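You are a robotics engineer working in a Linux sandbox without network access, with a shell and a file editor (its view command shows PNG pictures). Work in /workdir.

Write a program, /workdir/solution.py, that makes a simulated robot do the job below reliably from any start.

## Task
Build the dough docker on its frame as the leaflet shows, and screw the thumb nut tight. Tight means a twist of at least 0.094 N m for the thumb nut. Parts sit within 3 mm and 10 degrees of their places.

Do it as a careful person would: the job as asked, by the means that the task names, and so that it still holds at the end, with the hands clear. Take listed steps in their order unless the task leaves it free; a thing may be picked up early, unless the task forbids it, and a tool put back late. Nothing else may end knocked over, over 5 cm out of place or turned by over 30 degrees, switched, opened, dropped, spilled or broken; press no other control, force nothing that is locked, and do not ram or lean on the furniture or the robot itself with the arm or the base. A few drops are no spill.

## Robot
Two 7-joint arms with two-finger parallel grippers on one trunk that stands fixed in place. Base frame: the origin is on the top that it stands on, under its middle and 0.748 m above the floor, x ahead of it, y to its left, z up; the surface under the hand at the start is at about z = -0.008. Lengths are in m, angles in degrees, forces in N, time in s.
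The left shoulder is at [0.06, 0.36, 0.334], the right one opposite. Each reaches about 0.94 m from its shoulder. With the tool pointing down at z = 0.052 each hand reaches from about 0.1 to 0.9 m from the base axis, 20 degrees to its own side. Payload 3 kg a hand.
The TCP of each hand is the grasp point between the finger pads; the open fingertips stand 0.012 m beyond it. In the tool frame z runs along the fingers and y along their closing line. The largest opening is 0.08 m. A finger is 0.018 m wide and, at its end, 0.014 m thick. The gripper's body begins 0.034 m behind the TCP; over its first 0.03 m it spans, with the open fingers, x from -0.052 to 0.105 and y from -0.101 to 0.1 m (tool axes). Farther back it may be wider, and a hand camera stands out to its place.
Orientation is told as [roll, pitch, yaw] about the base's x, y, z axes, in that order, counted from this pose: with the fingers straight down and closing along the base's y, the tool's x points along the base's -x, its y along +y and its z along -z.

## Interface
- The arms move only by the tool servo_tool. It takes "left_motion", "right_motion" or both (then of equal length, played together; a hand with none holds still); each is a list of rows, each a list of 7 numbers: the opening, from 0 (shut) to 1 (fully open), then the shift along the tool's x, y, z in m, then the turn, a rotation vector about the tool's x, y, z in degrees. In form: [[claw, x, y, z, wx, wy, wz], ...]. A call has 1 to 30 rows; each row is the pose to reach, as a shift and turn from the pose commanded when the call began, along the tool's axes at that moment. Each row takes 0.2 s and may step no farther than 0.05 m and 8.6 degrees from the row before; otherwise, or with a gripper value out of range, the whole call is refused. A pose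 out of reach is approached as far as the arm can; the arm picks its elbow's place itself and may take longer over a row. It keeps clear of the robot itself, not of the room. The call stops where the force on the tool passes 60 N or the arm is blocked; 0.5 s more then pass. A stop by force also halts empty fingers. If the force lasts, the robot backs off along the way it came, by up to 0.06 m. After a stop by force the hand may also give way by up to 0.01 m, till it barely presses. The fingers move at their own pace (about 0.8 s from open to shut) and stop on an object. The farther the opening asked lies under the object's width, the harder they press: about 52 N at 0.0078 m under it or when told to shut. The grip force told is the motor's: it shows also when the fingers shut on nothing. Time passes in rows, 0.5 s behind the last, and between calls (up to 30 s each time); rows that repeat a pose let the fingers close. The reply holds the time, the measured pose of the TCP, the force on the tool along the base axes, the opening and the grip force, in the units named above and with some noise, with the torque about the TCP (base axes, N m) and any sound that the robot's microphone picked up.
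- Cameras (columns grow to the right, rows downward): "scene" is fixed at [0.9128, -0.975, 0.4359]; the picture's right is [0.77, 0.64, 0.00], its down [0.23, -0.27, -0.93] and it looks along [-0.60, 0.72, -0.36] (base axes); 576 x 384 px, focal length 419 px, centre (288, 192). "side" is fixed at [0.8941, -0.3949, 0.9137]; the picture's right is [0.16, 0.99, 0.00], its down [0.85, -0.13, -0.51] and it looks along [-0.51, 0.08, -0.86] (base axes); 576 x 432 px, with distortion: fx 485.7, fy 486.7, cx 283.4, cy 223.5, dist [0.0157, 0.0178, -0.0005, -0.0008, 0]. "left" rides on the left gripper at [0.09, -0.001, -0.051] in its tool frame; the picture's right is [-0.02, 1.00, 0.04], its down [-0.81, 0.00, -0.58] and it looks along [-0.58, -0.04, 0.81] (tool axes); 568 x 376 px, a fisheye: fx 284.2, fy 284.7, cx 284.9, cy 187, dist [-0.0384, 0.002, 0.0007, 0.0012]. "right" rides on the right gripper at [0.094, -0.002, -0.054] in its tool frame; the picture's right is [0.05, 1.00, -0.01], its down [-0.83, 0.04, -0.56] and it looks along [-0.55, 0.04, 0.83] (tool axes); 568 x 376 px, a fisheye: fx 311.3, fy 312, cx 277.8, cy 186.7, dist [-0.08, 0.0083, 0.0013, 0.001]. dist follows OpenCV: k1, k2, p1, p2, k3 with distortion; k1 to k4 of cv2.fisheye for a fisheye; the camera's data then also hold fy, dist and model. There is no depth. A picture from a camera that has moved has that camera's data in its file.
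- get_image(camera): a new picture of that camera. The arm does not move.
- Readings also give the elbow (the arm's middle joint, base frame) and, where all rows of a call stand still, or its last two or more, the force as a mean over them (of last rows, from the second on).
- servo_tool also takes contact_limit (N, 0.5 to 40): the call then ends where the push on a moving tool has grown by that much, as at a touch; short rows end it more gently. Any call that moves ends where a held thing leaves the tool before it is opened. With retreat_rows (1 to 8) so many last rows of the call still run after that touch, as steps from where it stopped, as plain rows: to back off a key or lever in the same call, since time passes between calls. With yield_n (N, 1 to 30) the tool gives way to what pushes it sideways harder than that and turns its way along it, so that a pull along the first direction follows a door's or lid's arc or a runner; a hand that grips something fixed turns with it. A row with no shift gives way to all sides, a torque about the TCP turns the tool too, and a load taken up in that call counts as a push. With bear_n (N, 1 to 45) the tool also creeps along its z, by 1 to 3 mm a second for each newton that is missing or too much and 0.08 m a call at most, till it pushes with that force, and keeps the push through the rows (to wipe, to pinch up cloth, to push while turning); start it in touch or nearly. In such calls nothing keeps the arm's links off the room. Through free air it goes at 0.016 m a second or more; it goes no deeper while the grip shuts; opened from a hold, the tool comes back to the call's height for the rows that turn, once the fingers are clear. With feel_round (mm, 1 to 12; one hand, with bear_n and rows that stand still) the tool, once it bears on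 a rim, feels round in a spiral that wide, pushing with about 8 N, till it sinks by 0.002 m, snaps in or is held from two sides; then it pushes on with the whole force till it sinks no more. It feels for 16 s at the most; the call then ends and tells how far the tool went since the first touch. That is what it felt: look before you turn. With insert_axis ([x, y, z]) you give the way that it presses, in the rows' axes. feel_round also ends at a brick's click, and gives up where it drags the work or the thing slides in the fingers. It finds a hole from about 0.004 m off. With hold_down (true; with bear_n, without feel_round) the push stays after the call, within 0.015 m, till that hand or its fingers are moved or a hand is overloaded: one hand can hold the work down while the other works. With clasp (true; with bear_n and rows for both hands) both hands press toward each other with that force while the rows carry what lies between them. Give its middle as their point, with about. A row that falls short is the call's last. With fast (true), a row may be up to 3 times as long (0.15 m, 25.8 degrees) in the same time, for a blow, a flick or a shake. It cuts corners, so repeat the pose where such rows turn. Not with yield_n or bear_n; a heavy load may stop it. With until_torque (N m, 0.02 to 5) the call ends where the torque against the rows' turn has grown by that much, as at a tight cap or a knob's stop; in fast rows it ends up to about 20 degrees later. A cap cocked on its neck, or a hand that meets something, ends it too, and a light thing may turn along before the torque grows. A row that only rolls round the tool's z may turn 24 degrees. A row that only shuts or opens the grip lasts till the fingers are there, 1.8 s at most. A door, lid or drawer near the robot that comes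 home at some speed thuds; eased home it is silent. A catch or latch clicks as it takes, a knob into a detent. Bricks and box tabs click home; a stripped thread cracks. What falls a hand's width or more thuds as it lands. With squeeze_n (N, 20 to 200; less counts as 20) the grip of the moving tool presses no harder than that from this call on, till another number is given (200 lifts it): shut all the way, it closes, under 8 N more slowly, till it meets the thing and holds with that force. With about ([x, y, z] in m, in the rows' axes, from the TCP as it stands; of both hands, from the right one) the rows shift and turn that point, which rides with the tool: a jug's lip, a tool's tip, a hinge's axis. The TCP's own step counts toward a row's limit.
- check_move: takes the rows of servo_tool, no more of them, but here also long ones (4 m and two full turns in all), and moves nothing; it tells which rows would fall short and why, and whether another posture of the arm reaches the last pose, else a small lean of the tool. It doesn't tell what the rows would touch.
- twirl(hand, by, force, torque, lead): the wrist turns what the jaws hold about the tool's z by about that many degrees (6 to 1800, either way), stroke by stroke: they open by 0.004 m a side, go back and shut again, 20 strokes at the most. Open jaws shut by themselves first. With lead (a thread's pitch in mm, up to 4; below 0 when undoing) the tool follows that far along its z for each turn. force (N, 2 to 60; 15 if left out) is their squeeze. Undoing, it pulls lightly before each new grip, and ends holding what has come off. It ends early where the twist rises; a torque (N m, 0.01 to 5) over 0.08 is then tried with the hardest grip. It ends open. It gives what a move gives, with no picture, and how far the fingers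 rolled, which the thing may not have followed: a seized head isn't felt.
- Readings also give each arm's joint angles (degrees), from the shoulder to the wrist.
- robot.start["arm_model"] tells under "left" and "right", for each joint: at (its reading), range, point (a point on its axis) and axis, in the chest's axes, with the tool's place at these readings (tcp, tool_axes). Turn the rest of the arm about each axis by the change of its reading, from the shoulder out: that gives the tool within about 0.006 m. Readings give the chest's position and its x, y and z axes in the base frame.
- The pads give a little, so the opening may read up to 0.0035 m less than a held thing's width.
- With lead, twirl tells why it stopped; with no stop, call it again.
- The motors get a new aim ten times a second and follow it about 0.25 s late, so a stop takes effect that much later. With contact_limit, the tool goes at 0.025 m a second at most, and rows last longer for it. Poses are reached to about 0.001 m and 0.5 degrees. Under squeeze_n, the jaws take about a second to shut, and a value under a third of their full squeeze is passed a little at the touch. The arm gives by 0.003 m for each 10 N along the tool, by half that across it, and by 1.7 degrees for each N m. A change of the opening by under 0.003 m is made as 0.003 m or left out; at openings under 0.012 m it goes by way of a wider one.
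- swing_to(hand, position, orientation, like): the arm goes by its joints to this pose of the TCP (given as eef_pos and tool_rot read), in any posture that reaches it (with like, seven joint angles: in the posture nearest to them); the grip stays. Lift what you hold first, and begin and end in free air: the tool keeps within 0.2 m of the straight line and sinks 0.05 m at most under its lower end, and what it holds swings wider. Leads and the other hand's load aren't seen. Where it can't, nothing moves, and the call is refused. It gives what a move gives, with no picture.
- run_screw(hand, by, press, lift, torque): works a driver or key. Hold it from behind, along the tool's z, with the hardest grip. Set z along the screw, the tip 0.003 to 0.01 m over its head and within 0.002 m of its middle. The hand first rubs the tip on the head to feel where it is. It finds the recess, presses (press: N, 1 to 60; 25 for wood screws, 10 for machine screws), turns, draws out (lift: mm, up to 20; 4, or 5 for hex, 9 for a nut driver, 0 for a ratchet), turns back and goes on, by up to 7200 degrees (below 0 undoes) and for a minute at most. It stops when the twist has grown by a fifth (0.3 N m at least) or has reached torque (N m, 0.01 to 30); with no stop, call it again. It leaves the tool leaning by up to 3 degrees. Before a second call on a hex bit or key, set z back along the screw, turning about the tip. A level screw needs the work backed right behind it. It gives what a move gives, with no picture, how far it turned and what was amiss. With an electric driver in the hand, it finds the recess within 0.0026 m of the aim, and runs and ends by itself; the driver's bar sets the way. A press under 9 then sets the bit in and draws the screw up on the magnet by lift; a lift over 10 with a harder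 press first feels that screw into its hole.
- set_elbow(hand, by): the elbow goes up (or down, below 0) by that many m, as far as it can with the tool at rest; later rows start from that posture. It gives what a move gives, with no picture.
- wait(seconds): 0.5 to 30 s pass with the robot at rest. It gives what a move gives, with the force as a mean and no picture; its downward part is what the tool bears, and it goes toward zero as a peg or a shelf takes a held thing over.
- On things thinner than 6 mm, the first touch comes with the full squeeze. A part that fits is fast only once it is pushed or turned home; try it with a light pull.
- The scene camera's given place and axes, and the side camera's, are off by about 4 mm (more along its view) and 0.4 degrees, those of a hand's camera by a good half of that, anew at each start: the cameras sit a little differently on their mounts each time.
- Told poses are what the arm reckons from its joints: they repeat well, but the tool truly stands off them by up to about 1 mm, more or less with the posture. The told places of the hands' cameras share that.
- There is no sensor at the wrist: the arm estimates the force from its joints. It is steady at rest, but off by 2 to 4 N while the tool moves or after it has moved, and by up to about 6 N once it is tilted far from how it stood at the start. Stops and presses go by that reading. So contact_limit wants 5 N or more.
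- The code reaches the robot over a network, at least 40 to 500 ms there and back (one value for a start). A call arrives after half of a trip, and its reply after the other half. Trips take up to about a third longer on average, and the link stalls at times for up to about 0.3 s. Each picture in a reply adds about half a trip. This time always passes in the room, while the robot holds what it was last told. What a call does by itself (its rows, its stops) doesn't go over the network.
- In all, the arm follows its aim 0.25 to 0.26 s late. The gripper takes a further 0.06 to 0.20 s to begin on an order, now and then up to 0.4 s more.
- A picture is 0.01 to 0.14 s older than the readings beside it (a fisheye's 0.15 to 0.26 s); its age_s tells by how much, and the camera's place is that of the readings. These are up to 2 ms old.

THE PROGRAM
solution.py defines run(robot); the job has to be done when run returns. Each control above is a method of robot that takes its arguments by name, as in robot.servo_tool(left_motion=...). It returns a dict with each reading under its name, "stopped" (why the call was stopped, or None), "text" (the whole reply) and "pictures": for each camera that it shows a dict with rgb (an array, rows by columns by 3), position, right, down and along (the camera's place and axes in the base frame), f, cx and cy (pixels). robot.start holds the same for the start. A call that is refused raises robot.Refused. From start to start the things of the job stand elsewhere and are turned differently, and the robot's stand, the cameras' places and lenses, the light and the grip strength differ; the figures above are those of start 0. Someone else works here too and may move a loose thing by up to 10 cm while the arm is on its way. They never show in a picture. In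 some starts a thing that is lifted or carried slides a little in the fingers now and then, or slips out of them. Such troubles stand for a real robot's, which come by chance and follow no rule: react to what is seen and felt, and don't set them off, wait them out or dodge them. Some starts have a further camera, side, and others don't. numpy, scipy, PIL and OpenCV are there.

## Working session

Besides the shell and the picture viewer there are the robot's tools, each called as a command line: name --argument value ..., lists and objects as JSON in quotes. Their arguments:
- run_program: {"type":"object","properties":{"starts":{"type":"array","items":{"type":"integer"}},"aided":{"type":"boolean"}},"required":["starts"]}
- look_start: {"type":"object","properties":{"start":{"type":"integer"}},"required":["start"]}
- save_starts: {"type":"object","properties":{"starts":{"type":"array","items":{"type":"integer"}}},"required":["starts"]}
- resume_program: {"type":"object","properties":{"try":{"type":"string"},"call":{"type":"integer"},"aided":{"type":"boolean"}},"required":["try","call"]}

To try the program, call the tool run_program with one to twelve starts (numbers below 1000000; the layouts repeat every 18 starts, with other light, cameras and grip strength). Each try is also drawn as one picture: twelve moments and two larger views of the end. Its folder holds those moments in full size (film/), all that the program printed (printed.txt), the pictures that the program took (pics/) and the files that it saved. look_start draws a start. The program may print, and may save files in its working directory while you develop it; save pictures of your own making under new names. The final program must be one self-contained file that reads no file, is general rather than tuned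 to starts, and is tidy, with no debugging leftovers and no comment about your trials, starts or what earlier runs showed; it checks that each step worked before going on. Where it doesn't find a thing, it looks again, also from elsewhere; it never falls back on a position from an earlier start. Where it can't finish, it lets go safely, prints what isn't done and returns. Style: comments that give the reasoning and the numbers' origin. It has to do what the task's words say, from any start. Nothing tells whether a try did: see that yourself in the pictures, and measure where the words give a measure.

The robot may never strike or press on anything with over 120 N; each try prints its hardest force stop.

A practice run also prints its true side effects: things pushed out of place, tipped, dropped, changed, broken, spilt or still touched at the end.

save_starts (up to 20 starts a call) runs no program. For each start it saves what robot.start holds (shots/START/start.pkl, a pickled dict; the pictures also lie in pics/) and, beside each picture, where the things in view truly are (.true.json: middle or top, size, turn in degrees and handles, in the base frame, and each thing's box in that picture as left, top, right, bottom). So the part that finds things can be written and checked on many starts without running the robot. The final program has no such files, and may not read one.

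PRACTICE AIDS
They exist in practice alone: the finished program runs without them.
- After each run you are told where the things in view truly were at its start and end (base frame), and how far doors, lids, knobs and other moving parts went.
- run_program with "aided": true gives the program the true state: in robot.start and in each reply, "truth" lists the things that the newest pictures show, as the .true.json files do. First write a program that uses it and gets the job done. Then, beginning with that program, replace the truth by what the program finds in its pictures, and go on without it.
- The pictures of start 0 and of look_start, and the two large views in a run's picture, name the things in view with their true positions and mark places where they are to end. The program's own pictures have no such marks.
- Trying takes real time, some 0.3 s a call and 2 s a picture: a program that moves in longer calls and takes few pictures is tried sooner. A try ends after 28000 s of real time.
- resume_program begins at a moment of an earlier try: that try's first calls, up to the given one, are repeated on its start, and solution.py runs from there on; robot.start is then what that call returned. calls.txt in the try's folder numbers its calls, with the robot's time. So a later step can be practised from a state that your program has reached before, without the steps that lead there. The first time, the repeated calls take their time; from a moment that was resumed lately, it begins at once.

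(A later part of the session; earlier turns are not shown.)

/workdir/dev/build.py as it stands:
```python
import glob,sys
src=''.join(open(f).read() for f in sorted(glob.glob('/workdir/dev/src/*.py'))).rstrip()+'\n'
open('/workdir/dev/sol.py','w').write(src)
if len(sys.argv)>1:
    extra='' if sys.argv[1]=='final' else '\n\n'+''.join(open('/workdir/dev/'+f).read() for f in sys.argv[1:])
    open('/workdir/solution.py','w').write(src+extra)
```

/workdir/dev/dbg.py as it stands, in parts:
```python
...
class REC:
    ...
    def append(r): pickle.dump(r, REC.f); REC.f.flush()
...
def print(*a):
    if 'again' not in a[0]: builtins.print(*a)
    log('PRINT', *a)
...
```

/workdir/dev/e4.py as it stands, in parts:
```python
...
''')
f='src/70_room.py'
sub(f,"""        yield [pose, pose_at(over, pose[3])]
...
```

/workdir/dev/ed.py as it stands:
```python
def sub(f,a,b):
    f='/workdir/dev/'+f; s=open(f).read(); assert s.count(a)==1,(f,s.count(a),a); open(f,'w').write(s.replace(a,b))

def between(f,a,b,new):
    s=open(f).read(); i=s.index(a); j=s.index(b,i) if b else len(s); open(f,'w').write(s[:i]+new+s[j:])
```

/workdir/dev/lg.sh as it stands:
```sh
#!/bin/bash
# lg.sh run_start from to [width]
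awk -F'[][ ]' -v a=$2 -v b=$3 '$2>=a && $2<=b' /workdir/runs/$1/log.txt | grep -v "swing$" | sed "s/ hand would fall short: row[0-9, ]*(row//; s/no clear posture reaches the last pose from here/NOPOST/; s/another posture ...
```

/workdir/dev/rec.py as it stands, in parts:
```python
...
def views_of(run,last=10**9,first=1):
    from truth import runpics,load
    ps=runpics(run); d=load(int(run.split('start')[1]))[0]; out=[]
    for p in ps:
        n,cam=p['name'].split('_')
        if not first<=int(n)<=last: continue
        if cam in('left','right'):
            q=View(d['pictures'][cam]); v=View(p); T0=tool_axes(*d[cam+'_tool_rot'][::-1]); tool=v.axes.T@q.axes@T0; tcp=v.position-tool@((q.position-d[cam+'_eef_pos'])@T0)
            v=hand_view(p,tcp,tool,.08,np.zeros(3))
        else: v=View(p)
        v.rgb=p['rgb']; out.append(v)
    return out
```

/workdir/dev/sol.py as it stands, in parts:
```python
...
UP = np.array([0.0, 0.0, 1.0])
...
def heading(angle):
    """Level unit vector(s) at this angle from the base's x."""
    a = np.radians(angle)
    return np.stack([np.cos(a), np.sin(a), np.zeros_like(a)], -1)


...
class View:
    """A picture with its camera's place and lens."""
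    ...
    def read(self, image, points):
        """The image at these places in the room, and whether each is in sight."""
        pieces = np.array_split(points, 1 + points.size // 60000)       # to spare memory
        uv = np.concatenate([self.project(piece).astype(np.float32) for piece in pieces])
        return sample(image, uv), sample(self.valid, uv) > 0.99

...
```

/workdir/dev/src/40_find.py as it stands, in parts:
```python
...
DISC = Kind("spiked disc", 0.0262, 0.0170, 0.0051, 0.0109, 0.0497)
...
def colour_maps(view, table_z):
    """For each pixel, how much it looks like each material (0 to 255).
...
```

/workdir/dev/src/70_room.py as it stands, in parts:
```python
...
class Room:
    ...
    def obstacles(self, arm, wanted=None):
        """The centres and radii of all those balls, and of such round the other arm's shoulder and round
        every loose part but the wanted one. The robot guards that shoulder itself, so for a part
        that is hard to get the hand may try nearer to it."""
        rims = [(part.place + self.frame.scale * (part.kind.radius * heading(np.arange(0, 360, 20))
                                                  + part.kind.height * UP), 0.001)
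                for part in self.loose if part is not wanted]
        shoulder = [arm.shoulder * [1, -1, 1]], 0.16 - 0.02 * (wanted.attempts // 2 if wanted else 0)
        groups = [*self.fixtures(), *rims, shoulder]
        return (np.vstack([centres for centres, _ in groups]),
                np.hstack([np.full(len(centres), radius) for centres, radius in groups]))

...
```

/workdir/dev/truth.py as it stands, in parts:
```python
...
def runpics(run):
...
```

run_program --starts '[448,450,453,455,456,457]' --aided true

```text
start 448: the program ran to its end; ended at 375 s after 216 calls; force stops 0; side effects: none; picture: runs/058_start448/film.png
truly, at the start (base frame, m): end bush middle [0.476, -0.444, -0.003], turned -35.0 degrees; spiked disc middle [0.067, -0.174, -0.001], turned 65.0 degrees; spacer middle [0.324, -0.459, -0.002], turned -139.0 degrees; spiked disc middle [0.334, 0.135, -0.001], turned -145.0 degrees; spacer middle [0.342, -0.495, -0.002], turned 33.0 degrees; spiked disc middle [0.232, -0.285, -0.001], turned 49.0 degrees; spacer middle [0.47, -0.153, -0.002], turned 106.0 degrees; spiked disc middle [0.169, -0.179, -0.001], turned -94.0 degrees; spacer middle [0.231, -0.178, -0.002], turned -126.0 degrees; spiked disc middle [0.307, -0.295, -0.001], turned -91.0 degrees; spacer middle [0.338, -0.39, -0.002], turned -110.0 degrees; spiked disc middle [0.06, 0.083, -0.001], turned -114.0 degrees; end bush middle [0.385, -0.065, -0.003], turned -46.0 degrees; thumb nut middle [0.534, -0.207, 0.004], turned 48.0 degrees; leaflet middle [0.616, -0.033, 0.117], turned -51.0 degrees; docker frame middle [0.401, -0.23, 0.083], turned -47.0 degrees
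truly, at the end (base frame, m): end bush middle [0.476, -0.444, -0.003], turned -35.0 degrees; spiked disc middle [0.067, -0.174, -0.001], turned 65.0 degrees; spacer middle [0.324, -0.459, -0.002], turned -139.0 degrees; spiked disc middle [0.334, 0.135, -0.001], turned -145.0 degrees; spacer middle [0.342, -0.495, -0.002], turned 33.0 degrees; spiked disc middle [0.232, -0.285, -0.001], turned 49.0 degrees; spacer middle [0.47, -0.153, -0.002], turned 106.0 degrees; spiked disc middle [0.169, -0.179, -0.001], turned -94.0 degrees; spacer middle [0.231, -0.178, -0.002], turned -126.0 degrees; spiked disc middle [0.321, -0.056, -0.001], turned 58.0 degrees; spacer middle [0.338, -0.39, -0.002], turned -110.0 degrees; spiked disc middle [0.06, 0.083, -0.001], turned -114.0 degrees; end bush middle [0.385, -0.065, -0.003], turned -46.0 degrees; thumb nut middle [0.534, -0.207, 0.004], turned 48.0 degrees
PROP at [-46.4 -19.7] over 7 tilt 12 colour off 3 -> steps 3 calls 98-127
PROP at [-47.8  -1. ] over 5 tilt 22 colour off 2 -> steps 3 calls 135-169
PROP at [-10.2  48.3] over 7 tilt 14 colour off 1 -> steps 3 calls 178-205
Not done: test over. Still to be fitted: thumb nut.

start 450: the program ran to its end; ended at 588 s after 292 calls; force stops 0; side effects: none; picture: runs/058_start450/film.png
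truly, at the start (base frame, m): end bush middle [0.317, -0.448, -0.004], turned 95.0 degrees; spiked disc middle [0.587, -0.561, -0.003], turned 28.0 degrees; spacer middle [0.435, -0.219, -0.003], turned 34.0 degrees; spiked disc middle [0.279, 0.019, -0.003], turned -107.0 degrees; spacer middle [0.056, -0.202, -0.003], turned -129.0 degrees; spiked disc middle [0.154, 0.028, -0.003], turned -106.0 degrees; spacer middle [0.375, -0.415, -0.003], turned 46.0 degrees; spiked disc middle [0.546, -0.235, -0.003], turned -8.0 degrees; spacer middle [0.329, -0.361, -0.003], turned -158.0 degrees; spiked disc middle [0.364, -0.137, -0.003], turned 54.0 degrees; spacer middle [0.665, -0.52, -0.003], turned -127.0 degrees; spiked disc middle [0.281, -0.126, -0.003], turned -72.0 degrees; end bush middle [0.379, -0.311, -0.004], turned -104.0 degrees; thumb nut middle [0.217, -0.211, 0.002], turned -175.0 degrees; docker frame middle [0.438, -0.287, 0.083], turned -43.0 degrees; leaflet middle [0.687, -0.055, 0.125], turned -40.0 degrees
truly, at the end (base frame, m): end bush middle [0.317, -0.448, -0.004], turned 95.0 degrees; spiked disc middle [0.587, -0.561, -0.003], turned 28.0 degrees; spacer middle [0.435, -0.219, -0.003], turned 34.0 degrees; spiked disc middle [0.279, 0.019, -0.003], turned -107.0 degrees; spacer middle [0.056, -0.202, -0.003], turned -129.0 degrees; spiked disc middle [0.154, 0.028, -0.003], turned -106.0 degrees; spacer middle [0.375, -0.415, -0.003], turned 46.0 degrees; spiked disc middle [0.546, -0.235, -0.003], turned -8.0 degrees; spacer middle [0.329, -0.361, -0.003], turned -158.0 degrees; spiked disc middle [0.344, -0.176, 0.0], turned 98.0 degrees; spacer middle [0.665, -0.52, -0.003], turned -127.0 degrees; spiked disc middle [0.321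, -0.1, -0.003], turned -43.0 degrees; end bush middle [0.379, -0.311, -0.004], turned -104.0 degrees; thumb nut middle [0.217, -0.211, 0.002], turned -175.0 degrees
PROP at [-45.6  18.2] over 8 tilt 14 colour off 83 -> steps 1 calls 77-90
PROP at [-48.1 -19. ] over 6 tilt 13 colour off 35 -> steps 8 calls 97-207
PROP at [-48.6  14.4] over 5 tilt 12 colour off 54 -> steps 5 calls 216-281
Not done: test over. Still to be fitted: thumb nut.

start 453: the program ran to its end; ended at 325 s after 196 calls; force stops 0; side effects: none; picture: runs/058_start453/film.png
truly, at the start (base frame, m): end bush middle [0.218, 0.135, -0.001], turned 149.0 degrees; spiked disc middle [0.645, 0.458, 0.0], turned -118.0 degrees; spacer middle [0.367, 0.244, 0.0], turned -59.0 degrees; spiked disc middle [0.683, 0.283, 0.0], turned 159.0 degrees; spacer middle [0.373, 0.059, 0.0], turned 126.0 degrees; spiked disc middle [0.54, 0.26, 0.0], turned -165.0 degrees; spacer middle [0.408, 0.103, 0.0], turned 130.0 degrees; spiked disc middle [0.579, 0.178, 0.0], turned -57.0 degrees; spacer middle [0.299, 0.224, 0.0], turned -132.0 degrees; spiked disc middle [0.333, 0.323, 0.0], turned -47.0 degrees; spacer middle [0.109, 0.135, 0.0], turned -137.0 degrees; spiked disc middle [0.431, 0.426, 0.0], turned -50.0 degrees; end bush middle [0.275, 0.01, -0.001], turned 23.0 degrees; thumb nut middle [0.182, 0.186, 0.006], turned 114.0 degrees; leaflet middle [0.61, -0.1, 0.118], turned -141.0 degrees; docker frame middle [0.362, 0.139, 0.088], turned -138.0 degrees
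truly, at the end (base frame, m): end bush middle [0.218, 0.135, -0.001], turned 149.0 degrees; spiked disc middle [0.645, 0.458, 0.0], turned -118.0 degrees; spacer middle [0.367, 0.244, 0.0], turned -59.0 degrees; spiked disc middle [0.683, 0.283, 0.0], turned 159.0 degrees; spacer middle [0.373, 0.059, 0.0], turned 126.0 degrees; spiked disc middle [0.608, 0.278, 0.0], turned 12.0 degrees; spacer middle [0.408, 0.103, 0.0], turned 130.0 degrees; spiked disc middle [0.579, 0.178, 0.0], turned -57.0 degrees; spacer middle [0.299, 0.224, 0.0], turned -132.0 degrees; spiked disc middle [0.333, 0.323, 0.0], turned -47.0 degrees; spacer middle [0.109, 0.135, 0.0], turned -137.0 degrees; spiked disc middle [0.431, 0.426, 0.0], turned -50.0 degrees; end bush middle [0.275, 0.01, -0.001], turned 23.0 degrees; thumb nut middle [0.182, 0.186, 0.006], turned 114.0 degrees
PROP at [-50.1 -20.4] over 5 tilt 13 colour off 0 -> steps 3 calls 88-115
PROP at [-48.9 -13.9] over 6 tilt 13 colour off 1 -> steps 3 calls 121-150
PROP at [-51.7  13. ] over 3 tilt 13 colour off 1 -> steps 3 calls 158-185
Not done: test over. Still to be fitted: thumb nut.

start 455: the program ran to its end; ended at 381 s after 212 calls; force stops 0; side effects: none; picture: runs/058_start455/film.png
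truly, at the start (base frame, m): end bush middle [0.223, 0.008, -0.004], turned 17.0 degrees; spiked disc middle [0.586, 0.461, -0.002], turned 179.0 degrees; spacer middle [0.337, 0.251, -0.003], turned 37.0 degrees; spiked disc middle [0.487, 0.392, -0.002], turned 94.0 degrees; spacer middle [0.307, 0.035, -0.003], turned 119.0 degrees; spiked disc middle [0.38, 0.358, -0.002], turned -55.0 degrees; spacer middle [0.436, 0.175, -0.003], turned 90.0 degrees; spiked disc middle [0.457, 0.08, -0.002], turned 161.0 degrees; spacer middle [0.217, 0.289, -0.003], turned 33.0 degrees; spiked disc middle [0.469, 0.491, -0.002], turned -88.0 degrees; spacer middle [0.288, 0.346, -0.003], turned -145.0 degrees; spiked disc middle [0.186, 0.169, -0.002], turned 21.0 degrees; end bush middle [0.485, 0.183, -0.004], turned 92.0 degrees; thumb nut middle [0.388, 0.046, 0.003], turned -55.0 degrees; leaflet middle [0.565, -0.042, 0.128], turned -131.0 degrees; docker frame middle [0.321, 0.148, 0.091], turned -133.0 degrees
truly, at the end (base frame, m): end bush middle [0.223, 0.008, -0.004], turned 17.0 degrees; spiked disc middle [0.586, 0.461, -0.002], turned 179.0 degrees; spacer middle [0.337, 0.251, -0.003], turned 37.0 degrees; spiked disc middle [0.487, 0.392, -0.002], turned 94.0 degrees; spacer middle [0.307, 0.035, -0.003], turned 119.0 degrees; spiked disc middle [0.555, 0.355, -0.002], turned 152.0 degrees; spacer middle [0.436, 0.175, -0.003], turned 90.0 degrees; spiked disc middle [0.457, 0.08, -0.002], turned 161.0 degrees; spacer middle [0.217, 0.289, -0.003], turned 33.0 degrees; spiked disc middle [0.469, 0.491, -0.002], turned -88.0 degrees; spacer middle [0.288, 0.346, -0.003], turned -145.0 degrees; spiked disc middle [0.186, 0.169, -0.002], turned 21.0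 degrees; end bush middle [0.485, 0.183, -0.004], turned 92.0 degrees; thumb nut middle [0.388, 0.046, 0.003], turned -55.0 degrees
PROP at [76.3 55.4] over 5 tilt 15 colour off 4 -> steps 3 calls 92-124
PROP at [91.4 53.2] over 7 tilt 15 colour off 5 -> steps 3 calls 134-165
PROP at [-49.3 -21.6] over 9 tilt 14 colour off 3 -> steps 3 calls 174-201
Not done: test over. Still to be fitted: thumb nut.

start 456: the program ran to its end; ended at 442 s after 227 calls; force stops 0; side effects: none; picture: runs/058_start456/film.png
truly, at the start (base frame, m): end bush middle [0.383, -0.454, -0.002], turned 99.0 degrees; spiked disc middle [0.174, 0.102, -0.001], turned 66.0 degrees; spacer middle [0.312, -0.329, -0.001], turned 130.0 degrees; spiked disc middle [0.315, -0.08, -0.001], turned -141.0 degrees; spacer middle [0.461, -0.086, -0.001], turned 135.0 degrees; spiked disc middle [0.143, -0.025, -0.001], turned -175.0 degrees; spacer middle [0.589, -0.328, -0.001], turned -135.0 degrees; spiked disc middle [0.255, -0.413, -0.001], turned -36.0 degrees; spacer middle [0.566, -0.192, -0.001], turned 76.0 degrees; spiked disc middle [0.24, -0.102, -0.001], turned 174.0 degrees; spacer middle [0.521, -0.167, -0.001], turned -31.0 degrees; spiked disc middle [0.189, -0.225, -0.001], turned -77.0 degrees; end bush middle [0.44, -0.198, -0.002], turned 1.0 degrees; thumb nut middle [0.585, -0.246, 0.005], turned -158.0 degrees; leaflet middle [0.658, -0.019, 0.127], turned -49.0 degrees; docker frame middle [0.399, -0.226, 0.09], turned -45.0 degrees
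truly, at the end (base frame, m): end bush middle [0.383, -0.454, -0.002], turned 99.0 degrees; spiked disc middle [0.174, 0.102, -0.001], turned 66.0 degrees; spacer middle [0.312, -0.329, -0.001], turned 130.0 degrees; spiked disc middle [0.414, -0.028, -0.001], turned -30.0 degrees; spacer middle [0.461, -0.086, -0.001], turned 135.0 degrees; spiked disc middle [0.143, -0.025, -0.001], turned -175.0 degrees; spacer middle [0.589, -0.328, -0.001], turned -135.0 degrees; spiked disc middle [0.255, -0.413, -0.001], turned -36.0 degrees; spacer middle [0.566, -0.192, -0.001], turned 76.0 degrees; spiked disc middle [0.24, -0.102, -0.001], turned 173.0 degrees; spacer middle [0.521, -0.167, -0.001], turned -31.0 degrees; spiked disc middle [0.189, -0.225, -0.001], turned -77.0 degrees; end bush middle [0.44, -0.198, -0.002], turned 1.0 degrees; thumb nut middle [0.585, -0.246, 0.005], turned -158.0 degrees
PROP at [-49.9  -6.9] over 7 tilt 14 colour off 2 -> steps 6 calls 73-126
PROP at [-52.4 -24.1] over 5 tilt 14 colour off 2 -> steps 3 calls 135-167
PROP at [37.1 55.4] over 4 tilt 12 colour off 3 -> steps 3 calls 177-216
Not done: test over. Still to be fitted: thumb nut.

start 457: the program ran to its end; ended at 317 s after 188 calls; force stops 0; side effects: none; picture: runs/058_start457/film.png
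truly, at the start (base frame, m): end bush middle [0.431, -0.022, -0.005], turned -165.0 degrees; spiked disc middle [0.239, 0.538, -0.004], turned -101.0 degrees; spacer middle [0.28, -0.037, -0.004], turned -90.0 degrees; spiked disc middle [0.261, 0.649, -0.004], turned 152.0 degrees; spacer middle [0.373, -0.056, -0.004], turned -168.0 degrees; spiked disc middle [0.271, 0.444, -0.004], turned 152.0 degrees; spacer middle [0.376, 0.059, -0.004], turned 31.0 degrees; spiked disc middle [0.505, 0.434, -0.004], turned -81.0 degrees; spacer middle [0.487, 0.176, -0.004], turned 30.0 degrees; spiked disc middle [0.526, 0.285, -0.004], turned -161.0 degrees; spacer middle [0.291, 0.069, -0.004], turned 159.0 degrees; spiked disc middle [0.462, 0.588, -0.004], turned -171.0 degrees; end bush middle [0.332, 0.371, -0.005], turned 37.0 degrees; thumb nut middle [0.252, 0.289, 0.001], turned 9.0 degrees; docker frame middle [0.392, 0.247, 0.08], turned -96.0 degrees
truly, at the end (base frame, m): end bush middle [0.431, -0.022, -0.005], turned -165.0 degrees; spiked disc middle [0.239, 0.538, -0.004], turned -101.0 degrees; spacer middle [0.28, -0.037, -0.004], turned -90.0 degrees; spiked disc middle [0.261, 0.649, -0.004], turned 152.0 degrees; spacer middle [0.373, -0.056, -0.004], turned -168.0 degrees; spiked disc middle [0.271, 0.444, -0.004], turned 152.0 degrees; spacer middle [0.376, 0.059, -0.004], turned 31.0 degrees; spiked disc middle [0.505, 0.434, -0.004], turned -81.0 degrees; spacer middle [0.487, 0.176, -0.004], turned 30.0 degrees; spiked disc middle [0.466, 0.119, -0.004], turned -66.0 degrees; spacer middle [0.291, 0.069, -0.004], turned 159.0 degrees; spiked disc middle [0.462, 0.588, -0.004], turned -171.0 degrees; end bush middle [0.332, 0.371, -0.005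], turned 37.0 degrees; thumb nut middle [0.252, 0.289, 0.001], turned 9.0 degrees
PROP at [86.1 50.1] over 4 tilt 12 colour off 3 -> steps 3 calls 79-106
PROP at [ 9.2 49.3] over 5 tilt 13 colour off 2 -> steps 3 calls 112-139
PROP at [181.9  51.1] over 3 tilt 13 colour off 1 -> steps 3 calls 148-178
Not done: test over. Still to be fitted: thumb nut.
```

```bash
cd /workdir/dev; ./lg.sh 058_start450 74 285 150 | grep -v "check\|swing\|ELBOW" | head -90; sed -n 120,200p src/40_find.py
```

```text
[81 156] reach spiked disc right [ 280.  -127.3    5.3] [-42.6   0. ] aside 0 spare 15.0
[82 156]   new spiked disc [ 344.  -181.3] err 1
[82 156] part [ 280.5 -125.6   -8.1] k 0.973 share 0.64 spiked disc tf [ 0.5 -0.4  0.1] tilt 0 dyaw -0.1
[84 159] reach spiked disc right [ 280.5 -125.6    5.3] [-26.9   0. ] aside 0 spare 15.0
[85 159] part [ 280.7 -125.9   -8.1] k 0.973 share 0.69 spiked disc tf [ 0.3 -0.1  0.1] tilt 0 dyaw 0.0
[89 167] held [ 280.7 -126.3   -8.5] k 0.975 share 0.53 spiked disc tf [0.3 0.3 0.5] tilt 0 dyaw -0.2 exp [ 0.2  0.  13.4] got [-0.1  0.  13.4] rot [ 
[90 170] PRINT PROP at [-45.6  18.2] over 8 tilt 14 colour off 83 -> steps 1 calls 77-90
[94 181]   servo_tool {'contact_limit': 8} [ 318.9 -206.2   19. ] w 0.0485 touch
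[101 193] reach spiked disc right [ 344. -180.    8.] [-57.6 -25. ] aside 0 spare 10.2
[102 193] part [ 348.3 -171.3   -4.8] k 0.978 share 0.57 spiked disc tf [-0.3  0.3 -5.2] tilt 12 dyaw -0.9 TILT 13 -222
[104 198] reach spiked disc right [ 347.4 -170.5    7.6] [-57. -19.] aside 0 spare 10.5
[105 198] part [ 348.3 -170.9   -4.7] k 0.978 share 0.60 spiked disc tf [-0.3 -0.1 -5.3] tilt 12 dyaw -1.0 TILT 13 -222
[107 207]   servo_tool {'contact_limit': 8} [ 346.1 -168.3   14.6] w 0.0665 touch
[108 208] PRINT Trying again: the fingers did not get down beside the spiked disc.
[115 225] reach spiked disc right [ 351.9 -165.1    8.2] [138.1  43. ] aside 7 spare 6.5
[116 225]   new spiked disc [ 318.  -209.6] err 4
[116 225] part [ 349.7 -172.7   -8. ] k 1.010 share 0.61 spiked disc tf [-1.7  1.7 -2. ] tilt 12 dyaw -0.2
[118 229] reach spiked disc right [ 354.3 -167.7    8.2] [137.2  29. ] aside 7 spare 4.4
[119 229] part [ 350.5 -173.4   -3.2] k 0.978 share 0.61 spiked disc tf [-2.5  2.4 -6.8] tilt 12 dyaw -0.1 TILT 14 -223
[121 237]   servo_tool {'contact_limit': 8} [ 350.3 -164.8   19. ] w 0.0796 touch
[122 238] PRINT Trying again: the fingers did not get down beside the spiked disc.
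[124 241] reach spiked disc right [ 354.2 -167.6    8.2] [137.1  43. ] aside 7 spare 3.8
[125 241] part [ 349.6 -172.5   -8. ] k 0.989 share 0.59 spiked disc tf [-1.6  1.5 -2. ] tilt 12 dyaw -0.2
[126 245]   servo_tool {'contact_limit': 8} [ 346.  -159.5   19.5] w 0.0796 touch
[127 247] PRINT Trying again: the fingers did not get down beside the spiked disc.
[129 250] reach spiked disc right [ 354.2 -167.5    7.3] [137.2  15. ] aside 7 spare 2.5
[130 250] part [ 350.6 -173.4   -3.3] k 0.978 share 0.66 spiked disc tf [-2.6  2.4 -6.7] tilt 12 dyaw 0.3 TILT 13 -252
[132 258]   servo_tool {'contact_limit': 8} [ 352.3 -165.6   18.1] w 0.0796 touch
[133 259] PRINT Trying again: the fingers did not get down beside the spiked disc.
[140 275] reach spiked disc right [ 354.3 -167.5    6.4] [-42.  -7.] aside 7 spare 2.3
[141 275] part [ 349.1 -172.1   -5.7] k 0.978 share 0.74 spiked disc tf [-1.1  1.1 -4.3] tilt 12 dyaw -1.7 TILT 12 -192
[143 282] reach spiked disc right [ 352.8 -166.4    6.4] [-42.4  -7. ] aside 7 spare 2.1
[144 282] part [ 348.6 -171.9   -5. ] k 0.978 share 0.72 spiked disc tf [-0.6  0.9 -5. ] tilt 12 dyaw -0.3 TILT 12 -223
[146 289]   servo_tool {'contact_limit': 8} [ 351.4 -166.3   18.5] w 0.0796 touch
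[147 291] PRINT Trying again: the fingers did not get down beside the spiked disc.
[153 304] reach spiked disc right [ 347.8 -171.1    6.5] [77.2  8. ] aside 0 spare 1.5
[154 304] part [ 348.6 -173.9   -3.3] k 0.978 share 0.64 spiked disc tf [-0.6  2.9 -6.7] tilt 12 dyaw 0.1 TILT 13 -252
[166 332] reach spiked disc left [ 347.8 -173.1    8. ] [-41.9 -25. ] aside 0 spare 5.5
[167 332] part [ 349.1 -171.3   -5.6] k 0.978 share 0.58 spiked disc tf [-1.1  0.3 -4.4] tilt 12 dyaw 0.2 TILT 12 -223
[169 340] reach spiked disc left [ 354.9 -172.1    8. ] [-103.3  -25. ] aside 7 spare 6.3
[170 340] part [ 351.1 -168.1   -3.6] k 0.978 share 0.57 spiked disc tf [-3.1 -2.9 -6.4] tilt 12 dyaw -3.1 TILT 14 -220
[172 346] reach spiked disc left [ 350.1 -167.3    7.1] [-84.7 -13. ] aside 0 spare 7.2
[173 346] part [ 349.2 -171.5   -5.2] k 0.978 share 0.70 spiked disc tf [-1.2  0.5 -4.8] tilt 12 dyaw 0.7 TILT 13 -252
[175 354] reach spiked disc left [ 354.9 -172.1    8. ] [-102.4  -25. ] aside 7 spare 6.9
[176 354] part [ 349.5 -170.5   -4.7] k 0.978 share 0.61 spiked disc tf [-1.5 -0.5 -5.3] tilt 12 dyaw 0.0 TILT 14 -252
[198 399] reach spiked disc right [ 342.  -121.1    5.3] [47.4  0. ] aside 0 spare 14.6
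[199 399] part [ 337.7 -121.5   -8.1] k 0.977 share 0.70 spiked disc tf [0.3 1.5 0.1] tilt 0 dyaw -0.4
[201 402] reach spiked disc right [ 337.7 -121.5    5.3] [71.4  0. ] aside 0 spare 15.0
[202 402] part [ 338.2 -121.5   -8. ] k 0.976 share 0.69 spiked disc tf [-0.2  1.5  0. ] tilt 0 dyaw -0.5
[206 411] held [ 338.1 -120.9   -8.6] k 0.980 share 0.53 spiked disc tf [-0.1  0.9  0.6] tilt 0 dyaw -0.5 exp [ 0. -0. 13.] got [-0.4 -0.1 13. ] rot [
[207 413] PRINT PROP at [-48.1 -19. ] over 6 tilt 13 colour off 35 -> steps 8 calls 97-207
[228 459] reach spiked disc left [ 310.  -220.8    6.4] [-42.6  -7. ] aside 0 spare 5.5
[229 459]   new spiked disc [ 346.  -175.8] err 4
[229 459] part [ 312.  -212.8   -5.5] k 0.978 share 0.76 spiked disc tf [-1.  -0.2 -6.5] tilt 12 dyaw -0.4 TILT 12 -202
[231 467] reach spiked disc left [ 315.1 -206.8    7.6] [-36.9 -19. ] aside 7 spare 6.1
[232 467] part [ 311.7 -212.8   -5.5] k 0.978 share 0.60 spiked disc tf [-0.7 -0.2 -6.5] tilt 12 dyaw 0.1 TILT 12 -231
[234 476]   servo_tool {'contact_limit': 8} [ 312.8 -205.3   17.5] w 0.0798 touch
[235 477] PRINT Trying again: the fingers did not get down beside the spiked disc.
[237 482] reach spiked disc left [ 306.  -217.2    6.4] [-43.6  -7. ] aside 7 spare 4.9
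[238 482] part [ 311.6 -212.7   -5.5] k 0.978 share 0.70 spiked disc tf [-0.6 -0.3 -6.5] tilt 12 dyaw 0.4 TILT 12 -232
[240 490]   servo_tool {'contact_limit': 8} [ 304.6 -215.3   18.3] w 0.0798 touch
[241 492] PRINT Trying again: the fingers did not get down beside the spiked disc.
[248 506] reach spiked disc left [ 310.7 -212.2    6.5] [-156.6    8. ] aside 0 spare 2.4
[249 506] part [ 313.  -213.1   -4.8] k 0.978 share 0.67 spiked disc tf [-2.   0.1 -7.2] tilt 12 dyaw -0.1 TILT 12 -261
[272 553] reach spiked disc right [ 319.9 -100.3    5.3] [-27.6   0. ] aside 0 spare 15.0
[273 553] part [ 318.2 -101.3   -8.1] k 0.974 share 0.64 spiked disc tf [0.8 0.3 0.1] tilt 0 dyaw 0.2
[275 556] reach spiked disc right [ 318.2 -101.3    5.3] [-26.2   0. ] aside 0 spare 15.0
[276 556] part [ 318.  -101.1   -8.1] k 0.976 share 0.63 spiked disc tf [1.  0.1 0.1] tilt 0 dyaw 0.1
[280 565] held [ 318.5 -101.3   -8.7] k 0.978 share 0.51 spiked disc tf [0.5 0.3 0.7] tilt 0 dyaw -0.4 exp [-0.1  0.  13.3] got [-0.5  0.2 13.3] rot [
[281 567] PRINT PROP at [-48.6  14.4] over 5 tilt 12 colour off 54 -> steps 5 calls 216-281
[281 567] PRINT Not done: test over. Still to be fitted: thumb nut.
        return material_at(view, material, self.points + (table_z + height) * UP, table_z)

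    def mean(self, views, material, table_z, height):
        layers = [self.lay(view, material, table_z, height) for view in views]
        return sum(value for value, _ in layers) / (sum(seen for _, seen in layers) + 0.3)

    def over(self, layer, inside, reach):
        """The mean of a layer over a shape, with that shape's origin at every cell in turn."""
        steps = np.arange(-int(reach / self.cell) - 1, int(reach / self.cell) + 2) * self.cell
        kernel = inside(*np.meshgrid(steps, steps, indexing="ij")).astype(np.float32)
        return cv2.filter2D(layer, -1, kernel / kernel.sum(), borderType=cv2.BORDER_CONSTANT)

    def over_ring(self, layer, inner, outer):
        return self.over(layer, lambda x, y: (np.hypot(x, y) >= inner) & (np.hypot(x, y) <= outer), outer)

    def over_strip(self, layer, yaw, along, across):
        c, s, _ = heading(yaw)

        def within(value, limits):
            return ramp(np.minimum(value - limits[0], limits[1] - value), -self.cell / 2, self.cell / 2)

        return self.over(layer, lambda x, y: within(c * x + s * y, along) * within(c * y - s * x, across),
                         np.hypot(np.abs(along).max(), np.abs(across).max()))

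    def best(self, score_at, choices):
        """The highest score over all cells and choices, with its place and its choice."""
        found = []
        for choice in choices:
            score = score_at(*choice)
            cell = np.unravel_index(score.argmax(), score.shape)
            found.append((float(score[cell]), self.points[cell], choice))
        return max(found, key=lambda entry: entry[0])


BENCH_LOW, BENCH_HIGH = (-0.15, -0.9), (1.05, 0.9)      # all that the hands can reach


def find_frame(views, table_z):
    """The frame: a red handle over one end of a long grey stand."""
    def search(plan, choices):
        red = plan.mean(views, "red", table_z, HANDLE_HEIGHT)
        solid = 1 - plan.mean(views, "wood", table_z, 0.006)

        def score(yaw, k):
            def standing_out(layer, first, last, half):
                inner = plan.over_strip(layer, yaw, (first, last), (-half, half))
                wider = plan.over_strip(layer, yaw, (first - 0.012, last + 0.012), (-half - 0.012, half + 0.012))
                return 0.3 * inner + inner - wider

            return (2 * standing_out(red, HANDLE_FROM * k, HANDLE_TO * k, HANDLE_RADIUS * k)
                    * standing_out(solid, STAND_FROM * k, STAND_TO * k, STAND_HALF_WIDTH * k))

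        return plan.best(score, choices)

    _, place, (yaw, _) = search(Plan(BENCH_LOW, BENCH_HIGH, 0.006), lattice(np.arange(0, 360, 5), [1.0]))
    score, place, (yaw, scale) = search(Plan(place - 0.27, place + 0.27, 0.002),
                                        lattice(yaw + span(5, 1), 1 + span(0.06, 0.03)))
    if score < 0.15:
        raise Retry("the frame was not seen")
    return Frame(at_height(place, table_z), yaw, scale)


def find_leaflet(views, table_z):
    """The leaflet's foot: the wood ends along a line some 0.4 m long, and goes on past both
    its ends. Gives the line's middle, the way the leaflet faces and its width."""
    def search(plan, choices):
        wood = plan.mean(views, "wood", table_z, 0.0)
        depth = 3 * plan.cell

        def score(facing, half):
            def behind(*across):
                return plan.over_strip(wood, facing, (-depth, 0.0), across)

            step = plan.over_strip(wood, facing, (0.0, depth), (-half, half)) - behind(-half, half)
            left = behind(half, half + 0.05) - behind(half - 0.05, half)
            right = behind(-half - 0.05, -half) - behind(-half, 0.05 - half)
            has_ends = ramp(np.minimum(left, right), 0.1, 0.25)     # which the table's edge has not
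            return step * has_ends * np.abs(left * right) ** 0.25

        return plan.best(score, choices)
```

```bash
cd /workdir/dev; cat > e2.py <<'E'
from ed import sub
sub('src/70_room.py','''        """The centres and radii of all those balls, and of such round the other arm's shoulder and round
''','''        """The centres and radii of all those balls, and of such round the other arm's shoulder and on
''')
sub('src/70_room.py','''        rims = [(part.place + self.frame.scale * (part.kind.radius * heading(np.arange(0, 360, 20))
                                                  + part.kind.height * UP), 0.001)
                for part in self.loose if part is not wanted]
''','''        rings = np.vstack([heading(np.arange(0, 360, 20)), 0.4 * heading(np.arange(0, 360, 60))])
        tops = [(part.place + self.frame.scale * (part.kind.radius * rings + part.kind.height * UP), 0.001)
                for part in self.loose if part is not wanted]
''')
sub('src/70_room.py','*rims, shoulder]','*tops, shoulder]')
E
python3 e2.py; python3 build.py dbg.py x_prop.py; diff -r src src_bak10
```

```text
diff -r src/50_measure.py src_bak10/50_measure.py
35,46d34
< def propped_fits(view, part, scale):
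<     """A dropped disc may lie with a spike on the stand's plate: at 10 to 30 degrees, its middle about as high."""
<     for toward in np.arange(0, 360, 30):
<         axes = turn_by(toward * UP) @ turn_by([0, 20, 0])
<         foot = part.place + scale * (STAND_HEIGHT * UP - DISC.height / 2 * axes[:, 2])
<         fit = fit_shape([view], partial(part_edges, DISC), foot, axes, scale,
<                         trials(span(0.011, 0.001), span(0.011, 0.001), yaw=span(13.5, 3)),
<                         shift=(0.002, 0.002, 0.001), turn=(6, 6, 3))
<         if slope(fit.axes) > 8:
<             yield fit
< 
< 
56,57d43
<     elif fits[0].share < 0.55:      # lying flat, a disc shows about 0.7 of its outline
<         fits += propped_fits(view, part, scale)
diff -r src/70_room.py src_bak10/70_room.py
76c76
<         """The centres and radii of all those balls, and of such round the other arm's shoulder and on
---
>         """The centres and radii of all those balls, and of such round the other arm's shoulder and round
79,80c79,80
<         rings = np.vstack([heading(np.arange(0, 360, 20)), 0.4 * heading(np.arange(0, 360, 60))])
<         tops = [(part.place + self.frame.scale * (part.kind.radius * rings + part.kind.height * UP), 0.001)
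---
>         rims = [(part.place + self.frame.scale * (part.kind.radius * heading(np.arange(0, 360, 20))
>                                                   + part.kind.height * UP), 0.001)
83c83
<         groups = [*self.fixtures(), *tops, shoulder]
---
>         groups = [*self.fixtures(), *rims, shoulder]
```

run_program --starts '[450,454]' --aided true

```text
start 450: the program ran to its end; ended at 351 s after 173 calls; force stops 0; side effects: none; picture: runs/059_start450/film.png
truly, at the start (base frame, m): end bush middle [0.317, -0.448, -0.004], turned 95.0 degrees; spiked disc middle [0.587, -0.561, -0.003], turned 28.0 degrees; spacer middle [0.435, -0.219, -0.003], turned 34.0 degrees; spiked disc middle [0.279, 0.019, -0.003], turned -107.0 degrees; spacer middle [0.056, -0.202, -0.003], turned -129.0 degrees; spiked disc middle [0.154, 0.028, -0.003], turned -106.0 degrees; spacer middle [0.375, -0.415, -0.003], turned 46.0 degrees; spiked disc middle [0.546, -0.235, -0.003], turned -8.0 degrees; spacer middle [0.329, -0.361, -0.003], turned -158.0 degrees; spiked disc middle [0.364, -0.137, -0.003], turned 54.0 degrees; spacer middle [0.665, -0.52, -0.003], turned -127.0 degrees; spiked disc middle [0.281, -0.126, -0.003], turned -72.0 degrees; end bush middle [0.379, -0.311, -0.004], turned -104.0 degrees; thumb nut middle [0.217, -0.211, 0.002], turned -175.0 degrees; docker frame middle [0.438, -0.287, 0.083], turned -43.0 degrees; leaflet middle [0.687, -0.055, 0.125], turned -40.0 degrees
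truly, at the end (base frame, m): end bush middle [0.317, -0.448, -0.004], turned 95.0 degrees; spiked disc middle [0.587, -0.561, -0.003], turned 28.0 degrees; spacer middle [0.435, -0.219, -0.003], turned 34.0 degrees; spiked disc middle [0.279, 0.019, -0.003], turned -107.0 degrees; spacer middle [0.056, -0.202, -0.003], turned -129.0 degrees; spiked disc middle [0.154, 0.028, -0.003], turned -106.0 degrees; spacer middle [0.375, -0.415, -0.003], turned 46.0 degrees; spiked disc middle [0.428, -0.117, -0.003], turned 162.0 degrees; spacer middle [0.329, -0.361, -0.003], turned -158.0 degrees; spiked disc middle [0.313, -0.21, 0.0], turned -126.0 degrees; spacer middle [0.665, -0.52, -0.003], turned -127.0 degrees; spiked disc middle [0.343, -0.119, -0.003], turned -85.0 degrees; end bush middle [0.379, -0.311, -0.004], turned -104.0 degrees; thumb nut middle [0.217, -0.211, 0.002], turned -175.0 degrees
PROP at [-47.8 -10.7] over 6 tilt 22 colour off 90 -> steps 1 calls 76-89
PROP at [-45.1  17.1] over 9 tilt 15 colour off 214 -> steps 1 calls 96-116
PROP at [-50.8  14.6] over 3 tilt 12 colour off 13 -> steps 3 calls 126-162
Not done: test over. Still to be fitted: thumb nut.

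start 454: the program ran to its end; ended at 396 s after 210 calls; force stops 0; side effects: none; picture: runs/059_start454/film.png
truly, at the start (base frame, m): end bush middle [0.451, -0.083, -0.002], turned 6.0 degrees; spiked disc middle [0.184, 0.006, -0.001], turned 31.0 degrees; spacer middle [0.547, -0.264, -0.001], turned 86.0 degrees; spiked disc middle [0.124, -0.188, -0.001], turned 106.0 degrees; spacer middle [0.713, -0.251, -0.001], turned 115.0 degrees; spiked disc middle [0.121, -0.08, -0.001], turned 76.0 degrees; spacer middle [0.262, -0.062, -0.001], turned 168.0 degrees; spiked disc middle [0.367, -0.025, -0.001], turned -29.0 degrees; spacer middle [0.194, -0.249, -0.001], turned -35.0 degrees; spiked disc middle [0.279, 0.144, -0.001], turned -33.0 degrees; spacer middle [0.568, -0.094, -0.001], turned 93.0 degrees; spiked disc middle [0.496, -0.363, -0.001], turned -66.0 degrees; end bush middle [0.489, -0.137, -0.002], turned -40.0 degrees; thumb nut middle [0.306, -0.232, 0.004], turned -21.0 degrees; leaflet middle [0.63, 0.081, 0.126], turned -48.0 degrees; docker frame middle [0.41, -0.194, 0.089], turned -49.0 degrees
truly, at the end (base frame, m): end bush middle [0.451, -0.083, -0.002], turned 6.0 degrees; spiked disc middle [0.184, 0.006, -0.001], turned 31.0 degrees; spacer middle [0.547, -0.264, -0.001], turned 86.0 degrees; spiked disc middle [0.124, -0.188, -0.001], turned 106.0 degrees; spacer middle [0.713, -0.251, -0.001], turned 115.0 degrees; spiked disc middle [0.121, -0.08, -0.001], turned 76.0 degrees; spacer middle [0.262, -0.062, -0.001], turned 168.0 degrees; spiked disc middle [0.329, -0.014, -0.001], turned -168.0 degrees; spacer middle [0.194, -0.249, -0.001], turned -35.0 degrees; spiked disc middle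 [0.279, 0.144, -0.001], turned -33.0 degrees; spacer middle [0.568, -0.094, -0.001], turned 93.0 degrees; spiked disc middle [0.496, -0.363, -0.001], turned -66.0 degrees; end bush middle [0.49, -0.136, -0.002], turned -40.0 degrees; thumb nut middle [0.306, -0.232, 0.004], turned -21.0 degrees
PROP at [-49.4  15.3] over 7 tilt 0 colour off 1 -> steps 3 calls 92-121
PROP at [117.2  53.9] over 5 tilt 0 colour off 2 -> steps 3 calls 132-159
PROP at [-52.9  16.2] over 3 tilt 0 colour off 3 -> steps 3 calls 169-198
Not done: test over. Still to be fitted: thumb nut.
```

```bash
cd /workdir/dev; sed -n 236,271p src/40_find.py; ./lg.sh 059_start450 74 165 150 | grep -v "check\|swing\|ELBOW" | head -40; cat > t_450.py <<'E'
from rec import *
ims=[]
for v in views_of('059_start450',last=132,first=74):
    if v.tcp is None: continue
    m=colour_maps(v,-.008)
    a=v.rgb[:,:,::-1]; b=np.dstack([m[DISC],m[DISC],m['wood']])
    ims.append(cv2.resize(np.hstack([a,b]),None,fx=.6,fy=.6))
print(len(ims)); ims+=[ims[0]*0]*(len(ims)%2)
cv2.imwrite('../view/a.png',np.vstack([np.hstack(ims[i:i+2]) for i in range(0,min(len(ims),10),2)]))
E
python3 - <<'E'
import os,re
if not os.path.exists('/workdir/shots/450'):
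    s=open('/workdir/dev/t_450.py').read()
    s=s.replace("for v in views_of('059_start450',last=132,first=74):\n    if v.tcp is None: continue\n","from truth import runpics\nfor p in runpics('059_start450'):\n    if not 74<=int(p['name'][:3])<=132: continue\n    v=View(p); v.rgb=p['rgb']; print(p['name'])\n")
    open('/workdir/dev/t_450.py','w').write(s)
E
python3 t_450.py
```

```text
        total = weights = 0.0
        for view in views:
            colour, seen = plan.lay(view, kind, table_z, height)
            wood, _ = plan.lay(view, "wood", table_z, height)
            around = (radius + 0.004, radius + 0.012)
            score = plan.over_ring(colour, kind.bore, face) - 0.8 * plan.over_ring(colour, *around)
            # A view counts by how many pixels it spends on the spot, and not at all
            # where it only grazes the spot or sees no wood near it.
            ray = view.position - plan.points - table_z * UP
            steepness = unit(ray)[..., 2]
            pixels = np.pi * (face * view.focal[0]) ** 2 * steepness / np.sum(ray ** 2, -1)
            weight = (ramp(pixels, 5, 120) * ramp(steepness, 0.33, 0.45)
                      * ramp(plan.over_ring(wood, *around), 0.35, 0.65)
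                      * ramp(plan.over_ring(seen, 0, face), 0.7, 1.0))
            total, weights = total + weight * score, weights + weight
        score = total / (weights + 0.1) * (plan.over_ring(np.ones_like(seen), *around) > 0.99)
        for cell in np.argwhere((score > 0.4) & (score == ndimage.maximum_filter(score, 9))):
            found.append((score[tuple(cell)], Part(kind, plan.points[tuple(cell)] + table_z * UP)))
    parts = []
    for _, part in sorted(found, key=lambda entry: -entry[0]):
        if all(level_distance(part.place, other.place) > 0.8 * (part.kind.radius + other.kind.radius)
               for other in parts):
            parts.append(part)
    return parts


def wood_share(views, table_z, places, radius):
    """How much bare wood shows within this radius of each place; what is out of sight is not wood."""
    spots = np.vstack([share * radius * heading(np.arange(0, 360, 30)) for share in (0.6, 1.0)])
    wood = sight = 0.0
    for view in views:
        likeness, seen = material_at(view, "wood", places[..., None, :] + spots, table_z)
        wood, sight = wood + likeness, sight + seen
    return np.mean(wood / np.maximum(sight, 1), -1)


[80 160] reach spiked disc right [ 282.  -126.1    5.2] [-42.6   0. ] aside 0 spare 15.0
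[81 160] part [ 280.4 -125.6   -8.2] k 0.974 share 0.65 spiked disc tf [ 0.6 -0.4  0.2] tilt 0 dyaw 0.0
[83 163] reach spiked disc right [ 280.4 -125.6    5.2] [-27.   0.] aside 0 spare 15.0
[84 163] part [ 280.4 -125.7   -8.2] k 0.971 share 0.64 spiked disc tf [ 0.6 -0.3  0.2] tilt 0 dyaw 0.0
[88 171] held [ 280.7 -125.8   -8.5] k 0.976 share 0.52 spiked disc tf [ 0.3 -0.2  0.5] tilt 0 dyaw -0.8 exp [-0.3  0.  13.3] got [-0.7  0.2 13.4] rot
[89 174] PRINT PROP at [-47.8 -10.7] over 6 tilt 22 colour off 90 -> steps 1 calls 76-89
[101 203] reach spiked disc right [ 548.  -229.     5.2] [2.4 0. ] aside 0 spare 11.6
[102 203] part [ 545.  -235.5   -8.1] k 0.979 share 0.63 spiked disc tf [1.  0.5 0.1] tilt 0 dyaw -0.2
[107 215] reach spiked disc right [ 545.  -235.5    5.2] [187.2   0. ] aside 0 spare 14.0
[108 215]   new spiked disc [ 328.4 -173.7] err 12
[108 215] part [ 546.6 -235.4   -8.2] k 0.977 share 0.66 spiked disc tf [-0.6  0.4  0.2] tilt 0 dyaw -0.2
[110 218] reach spiked disc right [ 546.6 -235.4    5.2] [187.2   0. ] aside 0 spare 15.0
[111 218] part [ 546.4 -235.6   -8.2] k 0.974 share 0.62 spiked disc tf [-0.4  0.6  0.2] tilt 0 dyaw -0.2
[115 226] held [ 546.1 -235.7   -8.8] k 0.981 share 0.51 spiked disc tf [-0.1  0.7  0.8] tilt 0 dyaw 0.2 exp [ 0.1  0.  13.7] got [-0.4 -0.1 13.6] rot
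[116 228] PRINT PROP at [-45.1  17.1] over 9 tilt 15 colour off 214 -> steps 1 calls 96-116
[123 252]   servo_tool {'contact_limit': 8} [ 338.6 -178.1   21.5] w 0.0485 touch
[126 255]   new thumb nut [ 326.  -159.4] err 121
[128 258] reach spiked disc right [ 329.5 -174.     7. ] [-57.6 -13. ] aside 0 spare 12.0
[129 258]   new spiked disc [ 312.  -214.5] err 5
[129 258] part [ 338.1 -177.9   -2.2] k 0.978 share 0.37 spiked disc tf [ 3.9  0.9 -9.8] tilt 12 dyaw 7.9 TILT 17 -255
[134 276] reach spiked disc right [ 338.  -169.4    8.1] [89.5 43. ] aside 0 spare 3.0
[135 276] part [ 341.1 -182.8   -8.1] k 1.043 share 0.49 spiked disc tf [ 0.9  5.8 -3.9] tilt 12 dyaw -9.3
[137 284] reach spiked disc right [ 349.2 -177.5    8.2] [77.3 36. ] aside 7 spare 0.6
[138 284] part [ 340.1 -181.8   -1.1] k 0.978 share 0.46 spiked disc tf [  1.9   4.8 -10.9] tilt 12 dyaw -11.8 TILT 13 -236
[140 291] reach spiked disc right [ 348.  -175.1    8.2] [78.7 36. ] aside 7 spare 1.3
[141 291] part [ 340.4 -181.9   -1. ] k 0.978 share 0.45 spiked disc tf [  1.6   4.9 -11. ] tilt 12 dyaw -10.7 TILT 13 -237
[149 312]   servo_tool {'contact_limit': 8} [ 384.6 -116.5   11.6] w 0.0405 touch
[153 317] reach spiked disc right [ 382.4 -126.4    5.2] [47.4  0. ] aside 0 spare 15.0
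[154 317]   new spiked disc [ 422.  -110.4] err 6
[154 317]   gone thumb nut [ 330.  -158.5]
[154 317] part [ 379.  -119.8   -8.1] k 0.979 share 0.67 spiked disc tf [1.  0.8 0.1] tilt 0 dyaw -0.2
[156 320] reach spiked disc right [ 383.4 -125.     5.2] [40.2  0. ] aside 7 spare 13.2
[157 320] part [ 379.  -119.6   -8.2] k 0.977 share 0.69 spiked disc tf [1.  0.6 0.2] tilt 0 dyaw -0.2
[161 329] held [ 383.3 -125.4   -8.4] k 0.975 share 0.57 spiked disc tf [0.7 0.4 0.4] tilt 0 dyaw 0.2 exp [ 0.4  0.  13.1] got [ 0.9 -0.2 13.2] rot [-
[162 331] PRINT PROP at [-50.8  14.6] over 3 tilt 12 colour off 13 -> steps 3 calls 126-162
[162 331] PRINT Not done: test over. Still to be fitted: thumb nut.
078_right
083_right
096_right
102_right
106_right
111_right
121_right
128_right
8
```

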